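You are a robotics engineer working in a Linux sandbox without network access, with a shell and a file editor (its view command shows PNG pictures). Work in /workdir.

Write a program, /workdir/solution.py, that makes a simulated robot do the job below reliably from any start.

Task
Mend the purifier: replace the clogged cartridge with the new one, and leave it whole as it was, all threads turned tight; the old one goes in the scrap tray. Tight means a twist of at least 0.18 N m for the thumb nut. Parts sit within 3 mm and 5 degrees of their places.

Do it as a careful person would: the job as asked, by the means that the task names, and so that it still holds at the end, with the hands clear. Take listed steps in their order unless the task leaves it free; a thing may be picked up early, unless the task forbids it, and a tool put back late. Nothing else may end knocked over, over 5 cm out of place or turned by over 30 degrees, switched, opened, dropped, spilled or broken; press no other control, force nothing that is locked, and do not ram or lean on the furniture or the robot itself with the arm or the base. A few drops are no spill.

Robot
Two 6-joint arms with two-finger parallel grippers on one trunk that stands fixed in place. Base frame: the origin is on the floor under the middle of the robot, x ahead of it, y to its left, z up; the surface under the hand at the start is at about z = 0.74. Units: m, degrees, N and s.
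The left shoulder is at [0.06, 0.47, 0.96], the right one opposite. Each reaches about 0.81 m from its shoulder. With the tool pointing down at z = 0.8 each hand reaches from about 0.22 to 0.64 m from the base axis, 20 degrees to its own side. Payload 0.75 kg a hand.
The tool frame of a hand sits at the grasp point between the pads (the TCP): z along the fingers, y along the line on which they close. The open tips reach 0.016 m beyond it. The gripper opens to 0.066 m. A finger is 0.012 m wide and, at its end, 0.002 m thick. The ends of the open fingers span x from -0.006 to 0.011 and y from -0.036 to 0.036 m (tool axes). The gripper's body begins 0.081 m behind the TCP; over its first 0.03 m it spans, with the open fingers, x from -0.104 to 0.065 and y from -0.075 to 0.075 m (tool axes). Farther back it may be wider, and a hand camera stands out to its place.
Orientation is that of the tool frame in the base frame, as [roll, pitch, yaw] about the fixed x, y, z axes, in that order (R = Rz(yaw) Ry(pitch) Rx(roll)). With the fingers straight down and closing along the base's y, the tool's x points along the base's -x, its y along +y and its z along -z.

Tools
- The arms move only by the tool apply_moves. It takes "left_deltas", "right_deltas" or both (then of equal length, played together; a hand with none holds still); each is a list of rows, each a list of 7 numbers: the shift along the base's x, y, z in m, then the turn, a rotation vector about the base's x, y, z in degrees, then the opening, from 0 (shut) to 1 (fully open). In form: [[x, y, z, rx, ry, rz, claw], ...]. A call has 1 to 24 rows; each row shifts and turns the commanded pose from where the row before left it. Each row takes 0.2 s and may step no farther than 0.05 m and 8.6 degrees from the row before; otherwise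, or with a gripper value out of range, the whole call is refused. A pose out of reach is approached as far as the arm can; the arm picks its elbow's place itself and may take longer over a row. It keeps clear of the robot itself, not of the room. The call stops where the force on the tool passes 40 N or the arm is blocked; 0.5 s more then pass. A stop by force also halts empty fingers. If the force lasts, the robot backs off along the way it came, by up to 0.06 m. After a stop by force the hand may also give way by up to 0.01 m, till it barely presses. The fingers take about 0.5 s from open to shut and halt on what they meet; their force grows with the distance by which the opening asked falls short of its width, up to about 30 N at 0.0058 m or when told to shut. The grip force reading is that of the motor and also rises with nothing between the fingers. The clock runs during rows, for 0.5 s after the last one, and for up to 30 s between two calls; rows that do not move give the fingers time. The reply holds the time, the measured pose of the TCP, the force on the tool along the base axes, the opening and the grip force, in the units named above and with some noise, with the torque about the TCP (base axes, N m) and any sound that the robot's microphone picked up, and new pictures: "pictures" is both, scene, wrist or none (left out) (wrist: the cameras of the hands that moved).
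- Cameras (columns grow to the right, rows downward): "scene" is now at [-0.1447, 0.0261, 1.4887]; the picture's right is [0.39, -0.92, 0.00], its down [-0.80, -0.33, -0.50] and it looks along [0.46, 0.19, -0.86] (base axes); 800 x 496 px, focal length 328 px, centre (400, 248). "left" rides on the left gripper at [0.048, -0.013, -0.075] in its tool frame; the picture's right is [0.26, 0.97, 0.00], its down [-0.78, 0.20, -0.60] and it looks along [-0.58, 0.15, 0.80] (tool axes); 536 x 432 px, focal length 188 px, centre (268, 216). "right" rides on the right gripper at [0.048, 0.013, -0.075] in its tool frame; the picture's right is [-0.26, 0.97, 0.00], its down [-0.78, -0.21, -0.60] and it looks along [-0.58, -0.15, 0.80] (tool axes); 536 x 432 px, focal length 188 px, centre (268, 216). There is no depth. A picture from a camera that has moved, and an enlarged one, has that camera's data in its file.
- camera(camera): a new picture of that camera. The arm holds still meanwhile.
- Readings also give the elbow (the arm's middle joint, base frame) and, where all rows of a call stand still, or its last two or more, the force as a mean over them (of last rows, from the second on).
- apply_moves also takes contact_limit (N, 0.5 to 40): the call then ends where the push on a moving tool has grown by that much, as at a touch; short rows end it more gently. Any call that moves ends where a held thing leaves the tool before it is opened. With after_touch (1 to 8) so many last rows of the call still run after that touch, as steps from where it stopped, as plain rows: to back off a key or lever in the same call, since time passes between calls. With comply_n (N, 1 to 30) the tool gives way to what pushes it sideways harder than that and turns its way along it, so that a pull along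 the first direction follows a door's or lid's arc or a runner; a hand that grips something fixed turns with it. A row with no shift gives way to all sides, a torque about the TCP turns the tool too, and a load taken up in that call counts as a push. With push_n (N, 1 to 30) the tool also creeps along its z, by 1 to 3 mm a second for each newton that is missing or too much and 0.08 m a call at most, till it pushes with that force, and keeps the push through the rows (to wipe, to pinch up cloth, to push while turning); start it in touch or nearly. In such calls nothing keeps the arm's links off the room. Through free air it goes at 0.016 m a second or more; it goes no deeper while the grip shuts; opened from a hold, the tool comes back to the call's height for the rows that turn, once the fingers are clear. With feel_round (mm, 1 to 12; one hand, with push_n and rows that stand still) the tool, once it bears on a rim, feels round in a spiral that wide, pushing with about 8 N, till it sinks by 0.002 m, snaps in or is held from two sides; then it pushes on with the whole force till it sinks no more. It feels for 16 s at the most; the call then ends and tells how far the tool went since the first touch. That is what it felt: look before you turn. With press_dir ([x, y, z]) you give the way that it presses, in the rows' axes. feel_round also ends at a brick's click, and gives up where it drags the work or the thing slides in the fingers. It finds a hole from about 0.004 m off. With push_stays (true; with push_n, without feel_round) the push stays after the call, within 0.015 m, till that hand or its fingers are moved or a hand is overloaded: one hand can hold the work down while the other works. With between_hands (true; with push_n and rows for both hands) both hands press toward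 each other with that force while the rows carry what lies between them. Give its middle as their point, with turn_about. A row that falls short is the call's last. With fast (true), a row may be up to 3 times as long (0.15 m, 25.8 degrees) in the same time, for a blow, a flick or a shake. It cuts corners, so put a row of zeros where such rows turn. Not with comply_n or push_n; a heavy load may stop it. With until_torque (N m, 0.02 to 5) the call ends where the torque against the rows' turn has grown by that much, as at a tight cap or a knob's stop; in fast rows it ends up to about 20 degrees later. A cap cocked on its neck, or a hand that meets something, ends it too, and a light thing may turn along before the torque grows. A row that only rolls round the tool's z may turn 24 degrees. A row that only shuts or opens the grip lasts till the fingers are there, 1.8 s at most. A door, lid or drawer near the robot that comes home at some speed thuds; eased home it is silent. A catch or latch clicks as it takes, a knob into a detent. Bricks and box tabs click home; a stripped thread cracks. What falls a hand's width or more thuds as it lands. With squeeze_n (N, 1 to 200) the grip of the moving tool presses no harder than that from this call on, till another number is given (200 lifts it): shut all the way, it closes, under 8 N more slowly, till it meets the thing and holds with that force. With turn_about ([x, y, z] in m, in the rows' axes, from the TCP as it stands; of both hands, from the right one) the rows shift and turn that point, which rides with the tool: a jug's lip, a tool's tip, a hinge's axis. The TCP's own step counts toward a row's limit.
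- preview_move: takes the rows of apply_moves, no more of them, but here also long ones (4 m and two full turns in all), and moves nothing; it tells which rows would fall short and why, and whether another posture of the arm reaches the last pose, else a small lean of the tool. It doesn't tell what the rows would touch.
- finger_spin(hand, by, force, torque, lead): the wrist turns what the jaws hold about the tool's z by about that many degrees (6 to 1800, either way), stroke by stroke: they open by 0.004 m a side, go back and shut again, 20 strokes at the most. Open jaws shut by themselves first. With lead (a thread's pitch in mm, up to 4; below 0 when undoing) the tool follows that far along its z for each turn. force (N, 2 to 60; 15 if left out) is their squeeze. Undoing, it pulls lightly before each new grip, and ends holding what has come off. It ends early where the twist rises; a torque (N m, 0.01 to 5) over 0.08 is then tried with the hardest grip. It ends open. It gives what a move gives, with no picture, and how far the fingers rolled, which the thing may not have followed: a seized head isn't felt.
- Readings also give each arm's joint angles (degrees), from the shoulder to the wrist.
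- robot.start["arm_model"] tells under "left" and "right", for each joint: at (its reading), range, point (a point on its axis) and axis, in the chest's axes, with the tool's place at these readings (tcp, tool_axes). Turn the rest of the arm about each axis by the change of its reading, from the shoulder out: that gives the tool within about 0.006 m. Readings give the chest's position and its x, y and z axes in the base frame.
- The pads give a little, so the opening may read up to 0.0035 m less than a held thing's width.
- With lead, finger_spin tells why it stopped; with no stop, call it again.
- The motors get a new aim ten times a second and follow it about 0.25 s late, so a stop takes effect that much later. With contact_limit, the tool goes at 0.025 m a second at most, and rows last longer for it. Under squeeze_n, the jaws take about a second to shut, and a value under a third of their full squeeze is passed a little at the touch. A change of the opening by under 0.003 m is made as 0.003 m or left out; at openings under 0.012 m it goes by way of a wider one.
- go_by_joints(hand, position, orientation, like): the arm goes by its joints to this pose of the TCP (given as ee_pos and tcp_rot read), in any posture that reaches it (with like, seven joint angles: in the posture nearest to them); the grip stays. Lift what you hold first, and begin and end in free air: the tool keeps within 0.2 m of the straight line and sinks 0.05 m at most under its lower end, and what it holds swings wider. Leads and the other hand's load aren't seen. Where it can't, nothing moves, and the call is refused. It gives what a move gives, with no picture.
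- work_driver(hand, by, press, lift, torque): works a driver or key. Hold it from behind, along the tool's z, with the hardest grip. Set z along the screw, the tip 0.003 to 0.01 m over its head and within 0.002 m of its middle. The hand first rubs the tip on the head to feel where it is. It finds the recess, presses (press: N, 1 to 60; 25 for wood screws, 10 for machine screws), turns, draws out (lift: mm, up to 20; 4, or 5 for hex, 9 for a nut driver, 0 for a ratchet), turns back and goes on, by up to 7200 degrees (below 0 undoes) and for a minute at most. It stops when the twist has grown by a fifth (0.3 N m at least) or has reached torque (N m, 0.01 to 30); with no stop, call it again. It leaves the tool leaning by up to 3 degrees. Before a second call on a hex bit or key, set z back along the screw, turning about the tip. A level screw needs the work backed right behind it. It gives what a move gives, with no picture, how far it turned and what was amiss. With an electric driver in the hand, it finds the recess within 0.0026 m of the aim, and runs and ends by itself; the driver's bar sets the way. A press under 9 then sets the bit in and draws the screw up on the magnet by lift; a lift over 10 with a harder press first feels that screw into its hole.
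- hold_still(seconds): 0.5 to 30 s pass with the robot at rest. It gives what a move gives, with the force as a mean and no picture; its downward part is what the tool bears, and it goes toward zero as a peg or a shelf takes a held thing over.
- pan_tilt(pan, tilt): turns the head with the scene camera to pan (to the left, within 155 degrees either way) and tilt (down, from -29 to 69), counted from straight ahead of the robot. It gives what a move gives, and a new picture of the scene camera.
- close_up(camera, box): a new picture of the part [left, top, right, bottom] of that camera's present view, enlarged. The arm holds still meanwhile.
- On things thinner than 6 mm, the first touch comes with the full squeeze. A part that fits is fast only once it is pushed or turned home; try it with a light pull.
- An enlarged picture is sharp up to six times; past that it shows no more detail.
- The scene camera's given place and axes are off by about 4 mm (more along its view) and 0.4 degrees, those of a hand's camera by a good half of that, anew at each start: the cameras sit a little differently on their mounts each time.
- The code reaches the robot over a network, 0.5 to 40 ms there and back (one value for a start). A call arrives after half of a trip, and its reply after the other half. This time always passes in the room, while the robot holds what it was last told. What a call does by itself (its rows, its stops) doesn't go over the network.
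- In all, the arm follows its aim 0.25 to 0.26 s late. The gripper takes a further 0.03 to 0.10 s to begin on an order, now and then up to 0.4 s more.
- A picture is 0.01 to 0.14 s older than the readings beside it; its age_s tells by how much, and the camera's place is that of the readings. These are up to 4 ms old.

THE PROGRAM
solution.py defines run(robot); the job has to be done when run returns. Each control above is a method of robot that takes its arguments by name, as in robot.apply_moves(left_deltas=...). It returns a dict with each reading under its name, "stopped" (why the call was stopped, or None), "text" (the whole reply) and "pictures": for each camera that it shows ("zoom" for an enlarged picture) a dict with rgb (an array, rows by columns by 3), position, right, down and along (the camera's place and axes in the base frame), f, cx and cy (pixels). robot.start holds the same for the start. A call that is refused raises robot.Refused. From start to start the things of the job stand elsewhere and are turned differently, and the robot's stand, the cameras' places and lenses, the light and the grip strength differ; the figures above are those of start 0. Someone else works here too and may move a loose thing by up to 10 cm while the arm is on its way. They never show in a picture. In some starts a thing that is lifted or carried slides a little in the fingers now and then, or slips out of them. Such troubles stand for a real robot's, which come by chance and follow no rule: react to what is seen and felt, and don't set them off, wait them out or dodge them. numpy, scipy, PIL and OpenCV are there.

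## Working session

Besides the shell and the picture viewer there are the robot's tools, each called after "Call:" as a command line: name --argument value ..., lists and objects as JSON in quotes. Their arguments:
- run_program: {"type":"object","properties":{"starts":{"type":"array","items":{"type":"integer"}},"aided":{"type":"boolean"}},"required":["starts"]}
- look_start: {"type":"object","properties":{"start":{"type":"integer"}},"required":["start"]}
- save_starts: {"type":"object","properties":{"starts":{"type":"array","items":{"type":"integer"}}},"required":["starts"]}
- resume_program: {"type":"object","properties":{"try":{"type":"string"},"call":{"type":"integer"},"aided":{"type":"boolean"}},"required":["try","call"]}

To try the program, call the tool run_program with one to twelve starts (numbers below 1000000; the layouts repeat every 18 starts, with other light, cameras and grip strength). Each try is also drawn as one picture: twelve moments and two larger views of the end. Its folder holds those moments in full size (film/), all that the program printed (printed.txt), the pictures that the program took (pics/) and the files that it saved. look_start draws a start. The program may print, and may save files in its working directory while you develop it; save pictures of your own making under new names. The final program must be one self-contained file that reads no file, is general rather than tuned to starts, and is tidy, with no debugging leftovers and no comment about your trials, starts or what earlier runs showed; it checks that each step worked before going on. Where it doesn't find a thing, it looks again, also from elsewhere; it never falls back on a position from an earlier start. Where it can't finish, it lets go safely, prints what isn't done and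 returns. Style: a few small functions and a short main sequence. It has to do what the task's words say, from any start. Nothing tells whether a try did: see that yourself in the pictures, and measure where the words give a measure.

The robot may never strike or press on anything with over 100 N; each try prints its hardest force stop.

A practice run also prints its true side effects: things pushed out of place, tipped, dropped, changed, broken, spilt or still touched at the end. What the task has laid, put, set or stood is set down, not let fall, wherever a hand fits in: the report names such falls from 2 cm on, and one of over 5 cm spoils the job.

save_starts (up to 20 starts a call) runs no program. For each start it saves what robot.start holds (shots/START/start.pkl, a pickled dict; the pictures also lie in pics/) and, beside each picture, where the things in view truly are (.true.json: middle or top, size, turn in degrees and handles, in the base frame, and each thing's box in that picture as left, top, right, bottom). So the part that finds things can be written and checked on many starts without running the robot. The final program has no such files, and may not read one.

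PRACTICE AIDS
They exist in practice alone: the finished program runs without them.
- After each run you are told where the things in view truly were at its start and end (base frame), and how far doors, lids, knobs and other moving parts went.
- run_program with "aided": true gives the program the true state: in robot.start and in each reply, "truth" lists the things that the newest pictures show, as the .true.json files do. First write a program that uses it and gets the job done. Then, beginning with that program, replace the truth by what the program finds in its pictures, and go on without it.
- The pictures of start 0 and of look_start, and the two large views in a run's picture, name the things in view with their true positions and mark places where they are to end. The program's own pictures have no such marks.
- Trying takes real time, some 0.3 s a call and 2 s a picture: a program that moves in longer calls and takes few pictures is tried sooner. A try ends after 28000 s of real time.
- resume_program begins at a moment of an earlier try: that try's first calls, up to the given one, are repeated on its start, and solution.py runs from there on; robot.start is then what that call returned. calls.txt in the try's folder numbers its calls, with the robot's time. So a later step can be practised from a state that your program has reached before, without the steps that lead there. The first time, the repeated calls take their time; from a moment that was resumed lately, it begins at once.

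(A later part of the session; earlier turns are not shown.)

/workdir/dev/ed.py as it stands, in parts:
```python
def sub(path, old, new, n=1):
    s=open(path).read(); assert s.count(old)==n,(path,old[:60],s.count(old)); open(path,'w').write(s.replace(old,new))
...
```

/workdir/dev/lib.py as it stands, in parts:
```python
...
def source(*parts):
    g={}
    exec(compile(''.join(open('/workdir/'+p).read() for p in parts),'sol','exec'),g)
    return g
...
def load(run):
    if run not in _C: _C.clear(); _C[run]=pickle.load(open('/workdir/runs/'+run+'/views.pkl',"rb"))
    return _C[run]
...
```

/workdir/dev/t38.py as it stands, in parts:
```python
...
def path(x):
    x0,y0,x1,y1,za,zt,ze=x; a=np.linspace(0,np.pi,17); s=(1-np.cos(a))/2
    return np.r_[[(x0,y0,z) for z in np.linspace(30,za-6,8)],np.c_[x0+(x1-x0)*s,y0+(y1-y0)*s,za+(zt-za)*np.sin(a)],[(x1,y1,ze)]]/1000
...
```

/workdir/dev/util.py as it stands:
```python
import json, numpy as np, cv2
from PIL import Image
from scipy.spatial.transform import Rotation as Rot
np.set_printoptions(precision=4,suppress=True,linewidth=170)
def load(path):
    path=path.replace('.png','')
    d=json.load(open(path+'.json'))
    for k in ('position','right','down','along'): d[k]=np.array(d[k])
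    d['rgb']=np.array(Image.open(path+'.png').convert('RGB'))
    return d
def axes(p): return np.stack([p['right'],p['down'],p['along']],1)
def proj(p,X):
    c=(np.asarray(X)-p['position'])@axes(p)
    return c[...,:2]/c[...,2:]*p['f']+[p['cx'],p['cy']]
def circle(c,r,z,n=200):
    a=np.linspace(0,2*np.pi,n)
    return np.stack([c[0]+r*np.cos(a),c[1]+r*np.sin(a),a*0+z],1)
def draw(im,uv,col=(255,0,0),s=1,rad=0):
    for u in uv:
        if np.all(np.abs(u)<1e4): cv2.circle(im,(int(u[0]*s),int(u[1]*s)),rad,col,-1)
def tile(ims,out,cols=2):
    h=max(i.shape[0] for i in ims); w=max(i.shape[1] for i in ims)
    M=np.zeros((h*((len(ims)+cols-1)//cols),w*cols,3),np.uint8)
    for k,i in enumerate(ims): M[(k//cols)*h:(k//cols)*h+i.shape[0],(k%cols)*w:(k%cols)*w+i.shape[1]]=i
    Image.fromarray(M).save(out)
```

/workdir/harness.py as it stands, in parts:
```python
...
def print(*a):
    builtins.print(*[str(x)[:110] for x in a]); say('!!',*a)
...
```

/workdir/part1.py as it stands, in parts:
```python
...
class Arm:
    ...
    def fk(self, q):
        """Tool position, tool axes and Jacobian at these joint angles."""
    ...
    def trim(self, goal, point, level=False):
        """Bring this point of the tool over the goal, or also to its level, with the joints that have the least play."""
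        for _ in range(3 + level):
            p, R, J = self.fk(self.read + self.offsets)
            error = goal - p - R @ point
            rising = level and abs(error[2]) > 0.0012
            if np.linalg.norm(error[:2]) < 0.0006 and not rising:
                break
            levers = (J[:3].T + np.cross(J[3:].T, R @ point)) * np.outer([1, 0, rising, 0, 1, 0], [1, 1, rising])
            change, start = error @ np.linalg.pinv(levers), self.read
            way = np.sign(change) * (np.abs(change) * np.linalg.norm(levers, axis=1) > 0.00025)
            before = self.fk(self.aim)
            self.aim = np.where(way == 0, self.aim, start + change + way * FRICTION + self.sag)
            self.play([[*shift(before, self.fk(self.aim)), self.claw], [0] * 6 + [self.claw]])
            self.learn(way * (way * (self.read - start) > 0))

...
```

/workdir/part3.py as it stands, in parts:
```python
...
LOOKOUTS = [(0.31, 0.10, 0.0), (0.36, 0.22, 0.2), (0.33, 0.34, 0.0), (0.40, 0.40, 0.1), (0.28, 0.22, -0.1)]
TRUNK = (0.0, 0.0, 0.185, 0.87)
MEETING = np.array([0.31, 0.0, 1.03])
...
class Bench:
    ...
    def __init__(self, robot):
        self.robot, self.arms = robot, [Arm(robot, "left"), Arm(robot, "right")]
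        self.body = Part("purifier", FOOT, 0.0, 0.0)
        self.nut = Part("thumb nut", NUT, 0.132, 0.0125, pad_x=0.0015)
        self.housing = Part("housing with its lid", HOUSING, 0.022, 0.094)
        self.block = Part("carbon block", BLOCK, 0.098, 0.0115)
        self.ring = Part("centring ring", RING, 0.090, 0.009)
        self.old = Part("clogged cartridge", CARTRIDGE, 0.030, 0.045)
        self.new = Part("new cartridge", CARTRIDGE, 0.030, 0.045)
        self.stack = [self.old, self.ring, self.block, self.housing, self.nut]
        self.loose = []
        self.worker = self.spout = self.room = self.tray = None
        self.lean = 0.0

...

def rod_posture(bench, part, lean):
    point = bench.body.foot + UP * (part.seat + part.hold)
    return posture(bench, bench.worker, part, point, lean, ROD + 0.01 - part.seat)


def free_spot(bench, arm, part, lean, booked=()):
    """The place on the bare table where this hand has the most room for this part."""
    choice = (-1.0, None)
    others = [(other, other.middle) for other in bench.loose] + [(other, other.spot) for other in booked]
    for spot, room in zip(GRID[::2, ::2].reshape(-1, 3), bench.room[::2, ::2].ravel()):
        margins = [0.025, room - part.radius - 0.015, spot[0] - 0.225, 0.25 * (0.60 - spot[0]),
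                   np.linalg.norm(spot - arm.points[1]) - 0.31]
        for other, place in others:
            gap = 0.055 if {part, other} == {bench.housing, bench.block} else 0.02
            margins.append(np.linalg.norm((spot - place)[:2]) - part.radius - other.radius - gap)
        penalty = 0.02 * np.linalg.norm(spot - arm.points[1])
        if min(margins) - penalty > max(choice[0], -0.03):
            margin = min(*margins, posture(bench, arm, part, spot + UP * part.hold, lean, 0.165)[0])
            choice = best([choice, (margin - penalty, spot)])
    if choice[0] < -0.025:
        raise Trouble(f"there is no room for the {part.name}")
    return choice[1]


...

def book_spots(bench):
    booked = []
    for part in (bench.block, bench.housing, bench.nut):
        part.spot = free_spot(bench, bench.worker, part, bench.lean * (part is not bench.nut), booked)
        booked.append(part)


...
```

```bash
cd /workdir; cp part1.py dev/part1_v7.py; cp part2.py dev/part2_v7.py; cp part3.py dev/part3_v7.py; cat dev/ed.py; cat dev/lib.py; cat dev/catch.py; cat dev/rg.py; cat dev/log.sh; ls dev
```

```text
def sub(path, old, new, n=1):
    s=open(path).read(); assert s.count(old)==n,(path,old[:60],s.count(old)); open(path,'w').write(s.replace(old,new))
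def cut(path, start, end, new):
    s=open(path).read(); a=s.index(start); b=s.index(end,a) if end else len(s); open(path,'w').write(s[:a]+new+s[b:])
import sys, pickle, numpy as np, cv2
sys.path.insert(0,'/workdir/dev')
from util import tile
np.set_printoptions(precision=4,suppress=True,linewidth=170)
def source(*parts):
    g={}
    exec(compile(''.join(open('/workdir/'+p).read() for p in parts),'sol','exec'),g)
    return g
class Fake:
    def __init__(s,start): s.start=start
class Lazy(dict):
    def __getitem__(s,n):
        v=dict.__getitem__(s,n); g=s.g
        a=g['Arm'](Fake(s.start),v['side']); a.offsets=v['offsets']; a.eye=v['eye']; a.read=v['read']; a.width=v['width']
        w=g['View'](a,v['pic']); w.truth=v['truth']; w.n=v['n']; return w
_C={}
def load(run):
    if run not in _C: _C.clear(); _C[run]=pickle.load(open('/workdir/runs/'+run+'/views.pkl',"rb"))
    return _C[run]
def views(g,run):
    V,start=load(run)[:2]; out=Lazy({v['n']:v for v in V}); out.g=g; out.start=start
    return out,start
def overlay(g,w,items,s=2):
    im=cv2.resize(w.rgb,None,fx=s,fy=s,interpolation=cv2.INTER_CUBIC)
    for it,col in zip(items,[(255,0,0),(0,255,0),(255,0,255),(0,255,255),(255,255,0)]*3):
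        X,uv,n=g['trace'](w,*it)
        for u in uv: cv2.circle(im,(int((u[0]+.5)*s),int((u[1]+.5)*s)),1,col,-1)
    cv2.putText(im,str(getattr(w,'n','')),(5,25),0,0.8,(255,255,0),2)
    return im
def shape_of(g,s):
    return g['Shape'](*[1000*np.array(x) for x in s])
def fits(run):
    return load(run)[3]
def shrunk(g,w,k):
    import copy
    v=copy.copy(w); v.rgb=cv2.resize(w.rgb,None,fx=1/k,fy=1/k,interpolation=cv2.INTER_AREA); v.f=w.f/k; v.centre=(w.centre+.5)/k-.5
    v.log=np.log(cv2.GaussianBlur(v.rgb.astype(np.float32),(0,0),1.0)+15); v.slopes=[cv2.Sobel(v.log,-1,*o)/8 for o in ((1,0),(0,1))]
    return v
# at each lower() on the rod: true offset of part from the stack below (1 mm steps) and the believed offset at contact
from lib import *
import re
g=source('part1.py','part2.py')
for run in sys.argv[2:]:
    V,start,tape=load(run)[:3]; L=open(f'/workdir/runs/{run}/out.txt').read().split('\n'); on=False; out=[]
    for i,l in enumerate(L):
        if l.startswith('> thread') or l.startswith('> start_nut'): on=sys.argv[1] in l
        if l.startswith('> pick') or l.startswith('> tighten'): on=False
        if not on: continue
        m=re.search(r'fit@(\d+).*at=(\[.*?\]) axis=(\[.*?\])',l)
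        if m and abs(eval(m[2])[2])<8: body=np.array(eval(m[2]))+np.array(eval(m[3]))*0.13; off=[v for v in V if v['n']==int(m[1])][0]
        if l.startswith('< lower'):
            gap,seat,inh=eval(l[8:]); n=int(re.search(r'#(\d+)',L[i-1])[1]); r=tape[n][2]; s=off['side']
            a=g['Arm'](Fake(start),s); a.offsets=off['offsets']; a.note(r); p,R=a.pose
            e=(p+R@np.array(inh)/1000)*1000-body; e=np.r_[e[:2],0]@R; nu=np.r_[(seat-body)[:2],0]@R
            out.append(f"{gap:.0f}:({e[0]:.1f},{e[1]:.1f})n({nu[0]:.1f},{nu[1]:.1f})")
    print(run[1:3],run[9:],*out)
import sys,re,collections
D=collections.defaultdict(list)
for run in sys.argv[1:]:
    L=open(f'/workdir/runs/{run}/out.txt').read().split('\n')
    for i,l in enumerate(L):
        if l.startswith('> take'):
            name=l.split()[-1]
            try: z=eval(L[i+2][7:])[0][2]
            except Exception: continue
            m=re.search(r'F=(\[.*?\]).* w=([\d.]+)',L[i+1]); m0=re.search(r'F=(\[.*?\])',L[i-1])
            held=next((eval(x[11:])[0][2] for x in L[i:i+40] if x.startswith('< see_held')),None)
            D[name].append((z,held,run[1:3]+':'+run[9:],eval(m0[1])[2] if m0 else None))
for k in ('ring','block','nut'):
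    v=sorted(D[k]); print(k,len(v)); print(' '.join(f'{z}/{h}'+(f'[{r} F{f}]' if f and f>3.5 or j<3 or j>len(v)-9 else '') for j,(z,h,r,f) in enumerate(v)))
#!/bin/bash
# log.sh RUN FROM TO
sed -n "$2,$3p" /workdir/runs/$1/out.txt | grep -v -E '^   #[0-9]+ (close_up|camera) *$' | sed -E 's/np.float64//g; s/ +$//; s/, /,/g; s/^ +//; s/purifier base/pb/g; s/thumb nut/nut/g' | cut -c1-${4:-200}
ca.py
cal009.pkl
catch.py
drift.py
ed.py
exp_move.py
exp_nut.py
exp_roll.py
fit.py
fits.pkl
fo.py
gaps.py
hs.py
kin.py
lib.py
lid.py
lid2.py
log.sh
maps.py
moved.py
oor.py
oor2.py
part1_v1.py
part1_v2.py
part1_v5.py
part1_v6.py
part1_v7.py
part2_v1.py
part2_v5.py
part2_v6.py
part2_v7.py
part3_v1.py
part3_v2.py
part3_v5.py
part3_v6.py
part3_v7.py
qs.py
rg.py
show.py
sl.py
sl2.py
t1.py
t10.py
t11.py
t12.py
t13.py
t14.py
t15.py
t16.py
t17.py
t18.py
t19.py
t2.py
t20.py
t21.py
t22.py
t23.py
t24.py
t25.py
t26.py
t27.py
t28.py
t29.py
t3.py
t30.py
t31.py
t32.py
t33.py
t34.py
t35.py
t36.py
t37.py
t38.py
t39.py
t4.py
t40.py
t41.py
t42.py
t43.py
t5.py
t6.py
t7.py
t8.py
t9.py
tail008.py
tail011.py
undefined.py
util.py
```

```bash
cd /workdir/dev; R=$(cd ../runs; ls -d 019_* 020_*); for p in ring block cartridge nut; do echo == $p; python catch.py $p $R 2>&1 | cut -c1-260; done
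```

```text
== ring
19 126 51:(-0.8,-0.2)n(0.0,0.0) 0:(1.2,0.6)n(0.7,0.4)
19 129 1:(-0.7,-0.1)n(0.1,0.0)
19 131 0:(-1.2,-0.4)n(0.1,-0.0)
19 132 0:(0.1,-0.5)n(-0.0,-0.0)
19 133 0:(-1.0,-1.6)n(-0.1,0.0)
19 134 0:(0.2,-0.9)n(0.0,0.1)
19 136 50:(-0.6,0.3)n(-0.1,-0.0) 4:(-0.7,0.6)n(0.7,-0.0)
19 137 1:(-0.3,0.1)n(0.0,0.0)
19 138 1:(-0.3,-0.3)n(-0.1,-0.0)
19 139 50:(-0.6,-1.0)n(-0.0,-0.1) 0:(0.0,0.4)n(0.5,0.5)
19 140 0:(0.1,-0.6)n(-0.1,0.0)
19 141 1:(-0.8,-0.5)n(0.0,-0.1)
20 117 52:(-0.9,-1.2)n(0.0,-0.0) 52:(-1.0,-0.1)n(-0.5,0.4) 51:(0.4,-1.2)n(0.9,0.1) 53:(-1.3,-1.9)n(-0.8,-1.0) 1:(-0.9,1.0)n(-0.1,1.5)
20 126 51:(-0.9,0.4)n(-0.0,-0.1) 51:(-0.8,-1.0)n(0.6,0.3) 52:(-1.8,-1.2)n(-0.4,-0.9) 50:(-0.9,0.3)n(-0.4,1.1) 0:(0.7,-0.9)n(1.3,-0.6)
20 137 1:(-1.3,-0.6)n(0.0,0.0)
20 139 0:(-0.4,0.3)n(-0.0,-0.1)
20 142 52:(-0.2,-1.1)n(0.0,0.0) 53:(-1.7,-1.3)n(0.3,0.6) 52:(0.8,-1.9)n(0.4,-0.9) 52:(-2.4,0.2)n(-1.1,0.5) 51:(0.8,-1.2)n(1.4,0.4) 53:(-2.2,-2.4)n(-0.8,-1.3) 37:(0.0,-0.0)n(-0.4,1.7) 38:(0.4,-0.4)n(1.6,-1.1) 38:(0.4,-0.3)n(-2.0,-0.2) 1:(0.5,0.3)n(1.5,1.6)
20 143 -0:(-0.5,-0.3)n(-0.0,-0.1)
20 144 0:(-0.7,-0.4)n(-0.0,0.0)
20 145 37:(0.0,0.3)n(-0.0,-0.1) -0:(0.1,0.5)n(0.7,-0.1)
20 146 37:(-0.2,0.8)n(-0.0,-0.0) 0:(-0.2,0.4)n(0.4,0.5)
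20 147 0:(-0.2,-0.3)n(-0.1,0.0)
20 149 50:(-1.1,0.2)n(-0.1,0.0) -1:(-0.3,-0.2)n(0.6,-0.3)
20 155 50:(-0.7,-0.4)n(-0.1,-0.0) -0:(-1.1,-0.3)n(0.6,0.3)
== block
19 126 43:(-1.4,-0.8)n(0.0,0.0) -1:(-0.9,-0.2)n(0.6,0.3)
19 129 0:(-0.4,0.5)n(-0.0,-0.0)
19 131 -0:(-0.6,-1.2)n(0.1,0.0)
19 132 -0:(-1.0,-0.1)n(0.0,-0.0)
19 133 0:(-1.2,-0.6)n(0.1,-0.0)
19 134 -1:(1.8,1.9)n(0.0,0.0)
19 136 -0:(-0.2,0.4)n(0.0,0.0)
19 137 0:(-0.8,0.2)n(0.1,0.1)
19 138 -0:(-1.8,-0.4)n(-0.1,0.0)
19 139 42:(-0.8,-1.3)n(-0.0,0.0) 0:(0.0,0.5)n(0.5,0.4)
19 140 28:(-0.5,-1.0)n(0.0,-0.0) -1:(-0.5,-0.8)n(0.4,0.6)
19 141 0:(-1.5,-0.7)n(-0.0,0.0)
20 117 0:(-0.2,-0.1)n(-0.1,0.0)
20 126 -0:(-0.8,0.4)n(0.0,0.0)
20 137 -0:(-0.6,-1.0)n(0.0,-0.1)
20 139 -0:(-1.0,-0.2)n(-0.0,0.1)
20 142 43:(0.0,-1.0)n(0.0,0.0) 0:(0.1,-0.3)n(0.3,0.7)
20 143 -0:(-1.0,-0.7)n(0.1,0.0)
20 144 -0:(-0.9,-0.1)n(-0.0,-0.1)
20 145 -0:(-0.3,0.1)n(0.0,0.1)
20 146 -0:(-0.5,0.9)n(0.1,0.1)
20 147 -0:(-0.6,-0.3)n(-0.1,0.0)
20 149 43:(-1.6,0.2)n(-0.0,-0.1) 42:(-1.3,0.0)n(0.6,-0.2) 28:(-0.6,-0.3)n(-0.9,-0.4) 28:(-0.4,0.2)n(0.5,1.1) -0:(-0.7,-0.8)n(0.4,-1.3)
20 155 -0:(-1.0,-0.6)n(0.0,0.0)
== cartridge
19 126 97:(-0.5,-0.4)n(-0.0,-0.1) 44:(-0.2,-0.5)n(0.6,0.4) 45:(0.2,-0.2)n(-0.3,-0.9) 44:(-0.2,-0.4)n(-0.4,1.1) 45:(0.2,-0.4)n(1.3,-0.7) 45:(-0.5,-0.6)n(-1.5,-0.3) 45:(-0.3,-0.5)n(1.0,1.5) 45:(0.1,-0.7)n(0.3,-1.8) 45:(-0.1,-0.6)n(-1.6,1.3) 45:(-0.3,-0.8)n(2.1,0
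19 129 1:(-0.9,-0.9)n(-0.1,-0.0)
19 131 45:(-0.7,-0.6)n(0.0,0.0) 45:(0.1,0.2)n(0.6,-0.3) 0:(-1.0,0.0)n(-0.9,-0.4)
19 132 44:(-0.2,0.5)n(0.0,-0.1) 44:(0.4,0.6)n(0.6,0.3) 0:(-0.1,1.0)n(-0.3,-1.0)
19 133 0:(-0.9,-0.8)n(-0.0,-0.1)
19 134 -0:(1.6,2.8)n(0.0,0.0)
19 136 0:(-1.3,0.7)n(0.0,0.0)
19 137 1:(-1.2,-0.7)n(0.0,-0.1)
19 138 1:(-1.6,-0.9)n(-0.0,-0.0)
19 139 45:(-0.7,-1.0)n(-0.1,0.0) 45:(-0.6,-0.7)n(0.4,0.6) 45:(-0.0,-0.7)n(0.1,-1.0) 45:(-0.3,-1.0)n(-0.9,0.7) 45:(-0.3,-0.6)n(1.4,0.0) 45:(-0.5,-1.1)n(-1.1,-1.2) 1:(-0.7,0.6)n(0.1,1.7)
19 140 0:(-0.2,-1.0)n(0.0,-0.0)
19 141 0:(-0.9,-0.4)n(-0.1,-0.0)
20 117 1:(0.2,0.0)n(0.1,-0.0)
20 126 45:(-1.0,0.1)n(-0.0,-0.0) 1:(-0.7,-0.1)n(0.0,0.0)
20 137 44:(-1.5,-1.2)n(-0.1,-0.0) 44:(-2.4,-0.5)n(-0.0,0.1) 44:(-1.1,-0.7)n(-0.0,-0.0) 44:(-1.3,-1.1)n(0.0,0.0) 0:(-2.0,-0.5)n(0.0,0.1)
20 139 0:(-2.2,0.2)n(0.1,0.0)
20 142 98:(0.6,-0.8)n(-0.1,-0.0) 1:(0.2,-0.7)n(0.2,0.7)
20 143 -0:(-0.4,-1.1)n(-0.0,0.0)
20 144 45:(-1.2,-0.9)n(-0.0,-0.0) 1:(-1.5,-0.5)n(-0.1,-0.0)
20 145 44:(-0.5,0.5)n(0.0,0.1) 0:(0.1,0.5)n(0.0,0.1)
20 146 0:(-1.8,0.4)n(0.0,-0.0)
20 147 1:(-0.3,-0.6)n(0.1,0.0)
20 149 0:(-0.0,-0.3)n(-0.0,-0.0)
20 155 -0:(-0.7,0.6)n(0.1,-0.1)
== nut
19 126 -1:(0.4,-0.3)n(-0.0,-0.0)
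19 129 -2:(0.8,-0.3)n(0.0,0.1)
19 131 -1:(0.5,-0.9)n(0.0,0.1)
19 132 -4:(0.9,-1.6)n(-0.0,-0.1)
19 133 0:(0.4,0.3)n(0.0,0.0)
19 134 -4:(1.3,0.6)n(0.1,0.0)
19 136 -4:(0.9,-1.2)n(-0.0,-0.1)
19 137 -0:(0.5,-1.4)n(-0.1,-0.0)
19 138 -1:(2.2,-0.2)n(-0.0,-0.0) -1:(0.9,0.3)n(1.0,0.1)
19 139 -3:(0.2,-0.3)n(-0.0,-0.0)
19 140 0:(0.2,-0.3)n(0.0,-0.0)
19 141 -1:(1.0,0.1)n(-0.0,-0.1) -0:(2.6,-0.3)n(0.9,0.2) -2:(-1.2,-0.1)n(-0.1,1.4)
20 117 -1:(2.7,0.0)n(0.0,0.1)
20 126 -1:(-0.3,-0.2)n(-0.1,-0.0) -0:(0.9,0.5)n(0.9,0.5) -3:(-3.5,1.3)n(-0.6,1.3)
20 137 -0:(0.0,-0.3)n(0.0,0.0) -0:(2.4,-1.0)n(1.0,0.1) 0:(0.1,0.3)n(0.0,1.4) -3:(-1.0,2.0)n(-1.7,0.1)
20 139 -0:(0.7,0.6)n(-0.1,-0.1)
20 142 0:(0.2,-0.8)n(-0.0,-0.0)
20 143 -0:(0.1,-0.2)n(-0.0,-0.0)
20 144 -1:(3.4,-0.3)n(0.0,-0.0)
20 145 -0:(-0.1,0.3)n(0.0,0.0) -0:(0.7,0.2)n(1.0,0.1)
20 146 -1:(-0.3,-0.5)n(0.0,0.0)
20 147 -0:(-0.6,-0.4)n(-0.1,-0.1) -3:(2.0,-0.4)n(1.0,0.1)
20 149 -1:(0.5,-0.0)n(0.0,0.0)
20 155 -3:(1.0,-1.9)n(-0.0,-0.1)
```

```bash
cd /workdir; python - <<'E'
import sys; sys.path.insert(0,'dev')
from ed import *
sub('part1.py','''        for _ in range(3 + level):
            p, R, J = self.fk(self.read + self.offsets)
            error = goal - p - R @ point
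            rising = level and abs(error[2]) > 0.0012
            if np.linalg.norm(error[:2]) < 0.0006 and not rising:
                break
''','''        for count in range(8):
            p, R, J = self.fk(self.read + self.offsets)
            error = goal - p - R @ point
            rising = level and abs(error[2]) > 0.0012
            if not rising and (count > 2 or np.linalg.norm(error[:2]) < 0.0006):
                break
''')
sub('part3.py','RING, 0.090, 0.009)','RING, 0.090, 0.0085)')
sub('part3.py','HOUSING, 0.022, 0.094)','HOUSING, 0.022, 0.084)')
sub('part3.py','TRUNK = (0.0, 0.0, 0.185, 0.87)','TRUNK = (0.0, 0.0, 0.215, 0.87)')
E
cat > dev/spots.py <<'E'
# replay the survey of finished runs from their tapes and show the postures and spots that the present code books
from lib import *
g=source('part1.py','part2.py','part3.py')
class Tape:
    class Refused(Exception): pass
    def __init__(s,tape): s.t=tape; s.start=tape[0][2]; s.n=0
    def __getattr__(s,name):
        def f(**kw):
            s.n+=1; assert s.t[s.n][0]==name,(s.n,name,s.t[s.n][0]); return s.t[s.n][2]
        return f
for run in sys.argv[1:]:
    try:
        b=g['Bench'](Tape(load(run)[2])); g['survey'](b)
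        lying=b.new.lying; reach=g['posture'](b,b.worker,b.new,b.new.foot+g['UP']*b.new.hold,b.lean)[0]
        if lying or reach<=0:
            b.loose=[]; s=g['free_spot'](b,b.worker,b.new,0.0); b.new.foot,b.new.axes=s,np.eye(3); b.loose=[b.new]
        g['book_spots'](b)
        out=[]
        for p in (b.block,b.housing,b.nut):
            out.append((p.name[:6],p.spot[:2].round(2).tolist(),round(1000*g['posture'](b,b.worker,p,p.spot+g['UP']*p.hold,b.lean*(p is not b.nut),0.165)[0])))
        print(run,b.worker.side,'lean',np.degrees(b.lean).round(),'rod',[round(1000*g['rod_posture'](b,p,b.lean)[0]) for p in (b.housing,b.old,b.ring)],'new',b.new.foot[:2].round(2),lying,out,flush=True)
    except Exception as e: print(run,'ERR',repr(e),flush=True)
E
cd dev; (timeout 570 python spots.py 020_start144 020_start145 020_start146 020_start147 020_start149 020_start155 019_start132 019_start133 019_start134 > /tmp/a.txt 2>&1 &  timeout 570 python spots.py 020_start117 020_start137 020_start139 020_start142 020_start143 019_start136 019_start138 019_start140 019_start141 > /tmp/b.txt 2>&1; wait); cat /tmp/a.txt /tmp/b.txt
```

```text
020_start144 left lean 0.0 rod [22, 20, 24] new [0.45 0.33] False [('carbon', [0.3, 0.39], 25), ('housin', [0.26, 0.26], 25), ('thumb ', [0.35, 0.25], 25)]
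020_start145 left lean 0.0 rod [24, 20, 22] new [0.25 0.27] True [('carbon', [0.26, 0.18], 25), ('housin', [0.51, 0.27], 25), ('thumb ', [0.33, 0.28], 23)]
020_start146 right lean 6.0 rod [19, 22, 23] new [ 0.3  -0.39] False [('carbon', [0.31, -0.51], 25), ('housin', [0.41, -0.42], 25), ('thumb ', [0.29, -0.28], 25)]
020_start147 left lean 0.0 rod [22, 17, 20] new [0.32 0.22] False [('carbon', [0.25, 0.27], 25), ('housin', [0.47, 0.27], 25), ('thumb ', [0.48, 0.18], 25)]
020_start149 left lean 0.0 rod [24, 20, 22] new [0.46 0.32] False [('carbon', [0.25, 0.3], 25), ('housin', [0.49, 0.18], 25), ('thumb ', [0.3, 0.37], 25)]
020_start155 left lean 0.0 rod [18, 18, 21] new [0.4  0.28] False [('carbon', [0.25, 0.3], 25), ('housin', [0.26, 0.17], 25), ('thumb ', [0.5, 0.33], 25)]
019_start132 right lean 12.0 rod [16, 22, 22] new [ 0.25 -0.3 ] True [('carbon', [0.3, -0.23], 25), ('housin', [0.43, -0.26], 25), ('thumb ', [0.3, -0.55], 25)]
019_start133 left lean 0.0 rod [24, 20, 21] new [0.45 0.26] False [('carbon', [0.29, 0.32], 25), ('housin', [0.3, 0.19], 25), ('thumb ', [0.37, 0.32], 25)]
019_start134 left lean 0.0 rod [21, 16, 20] new [0.26 0.31] True [('carbon', [0.27, 0.22], 25), ('housin', [0.3, 0.09], 25), ('thumb ', [0.49, 0.32], 25)]
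020_start117 right lean 0.0 rod [22, 17, 21] new [ 0.3  -0.39] False [('carbon', [0.31, -0.51], 25), ('housin', [0.3, -0.29], 25), ('thumb ', [0.38, -0.55], 25)]
020_start137 left lean 0.0 rod [23, 18, 21] new [0.4  0.28] False [('carbon', [0.25, 0.3], 25), ('housin', [0.26, 0.17], 25), ('thumb ', [0.49, 0.33], 25)]
020_start139 left lean 0.0 rod [20, 17, 18] new [0.4  0.23] False [('carbon', [0.25, 0.3], 25), ('housin', [0.26, 0.17], 25), ('thumb ', [0.33, 0.32], 25)]
020_start142 left lean 0.0 rod [22, 17, 19] new [0.3  0.39] True [('carbon', [0.25, 0.29], 25), ('housin', [0.5, 0.22], 25), ('thumb ', [0.47, 0.43], 25)]
020_start143 left lean 0.0 rod [23, 18, 21] new [0.4  0.27] False [('carbon', [0.29, 0.36], 25), ('housin', [0.26, 0.23], 25), ('thumb ', [0.5, 0.38], 25)]
019_start136 left lean 6.0 rod [25, 24, 24] new [0.38 0.31] False [('carbon', [0.25, 0.3], 25), ('housin', [0.26, 0.17], 25), ('thumb ', [0.29, 0.37], 25)]
019_start138 left lean 0.0 rod [12, 18, 21] new [0.39 0.26] False [('carbon', [0.25, 0.3], 25), ('housin', [0.26, 0.17], 25), ('thumb ', [0.3, 0.37], 25)]
019_start140 left lean 0.0 rod [22, 17, 21] new [0.29 0.32] True [('carbon', [0.38, 0.32], 25), ('housin', [0.3, 0.22], 24), ('thumb ', [0.49, 0.15], 24)]
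019_start141 left lean 6.0 rod [18, 24, 24] new [0.3  0.32] True [('carbon', [0.3, 0.21], 25), ('housin', [0.4, 0.14], 22), ('thumb ', [0.38, 0.3], 25)]
```

```bash
cd /workdir; ls resume.txt 2>/dev/null; cat part1.py part2.py part3.py harness.py > solution.py; python dev/undefined.py
```

```text
unused set() lines 1290 long []
```

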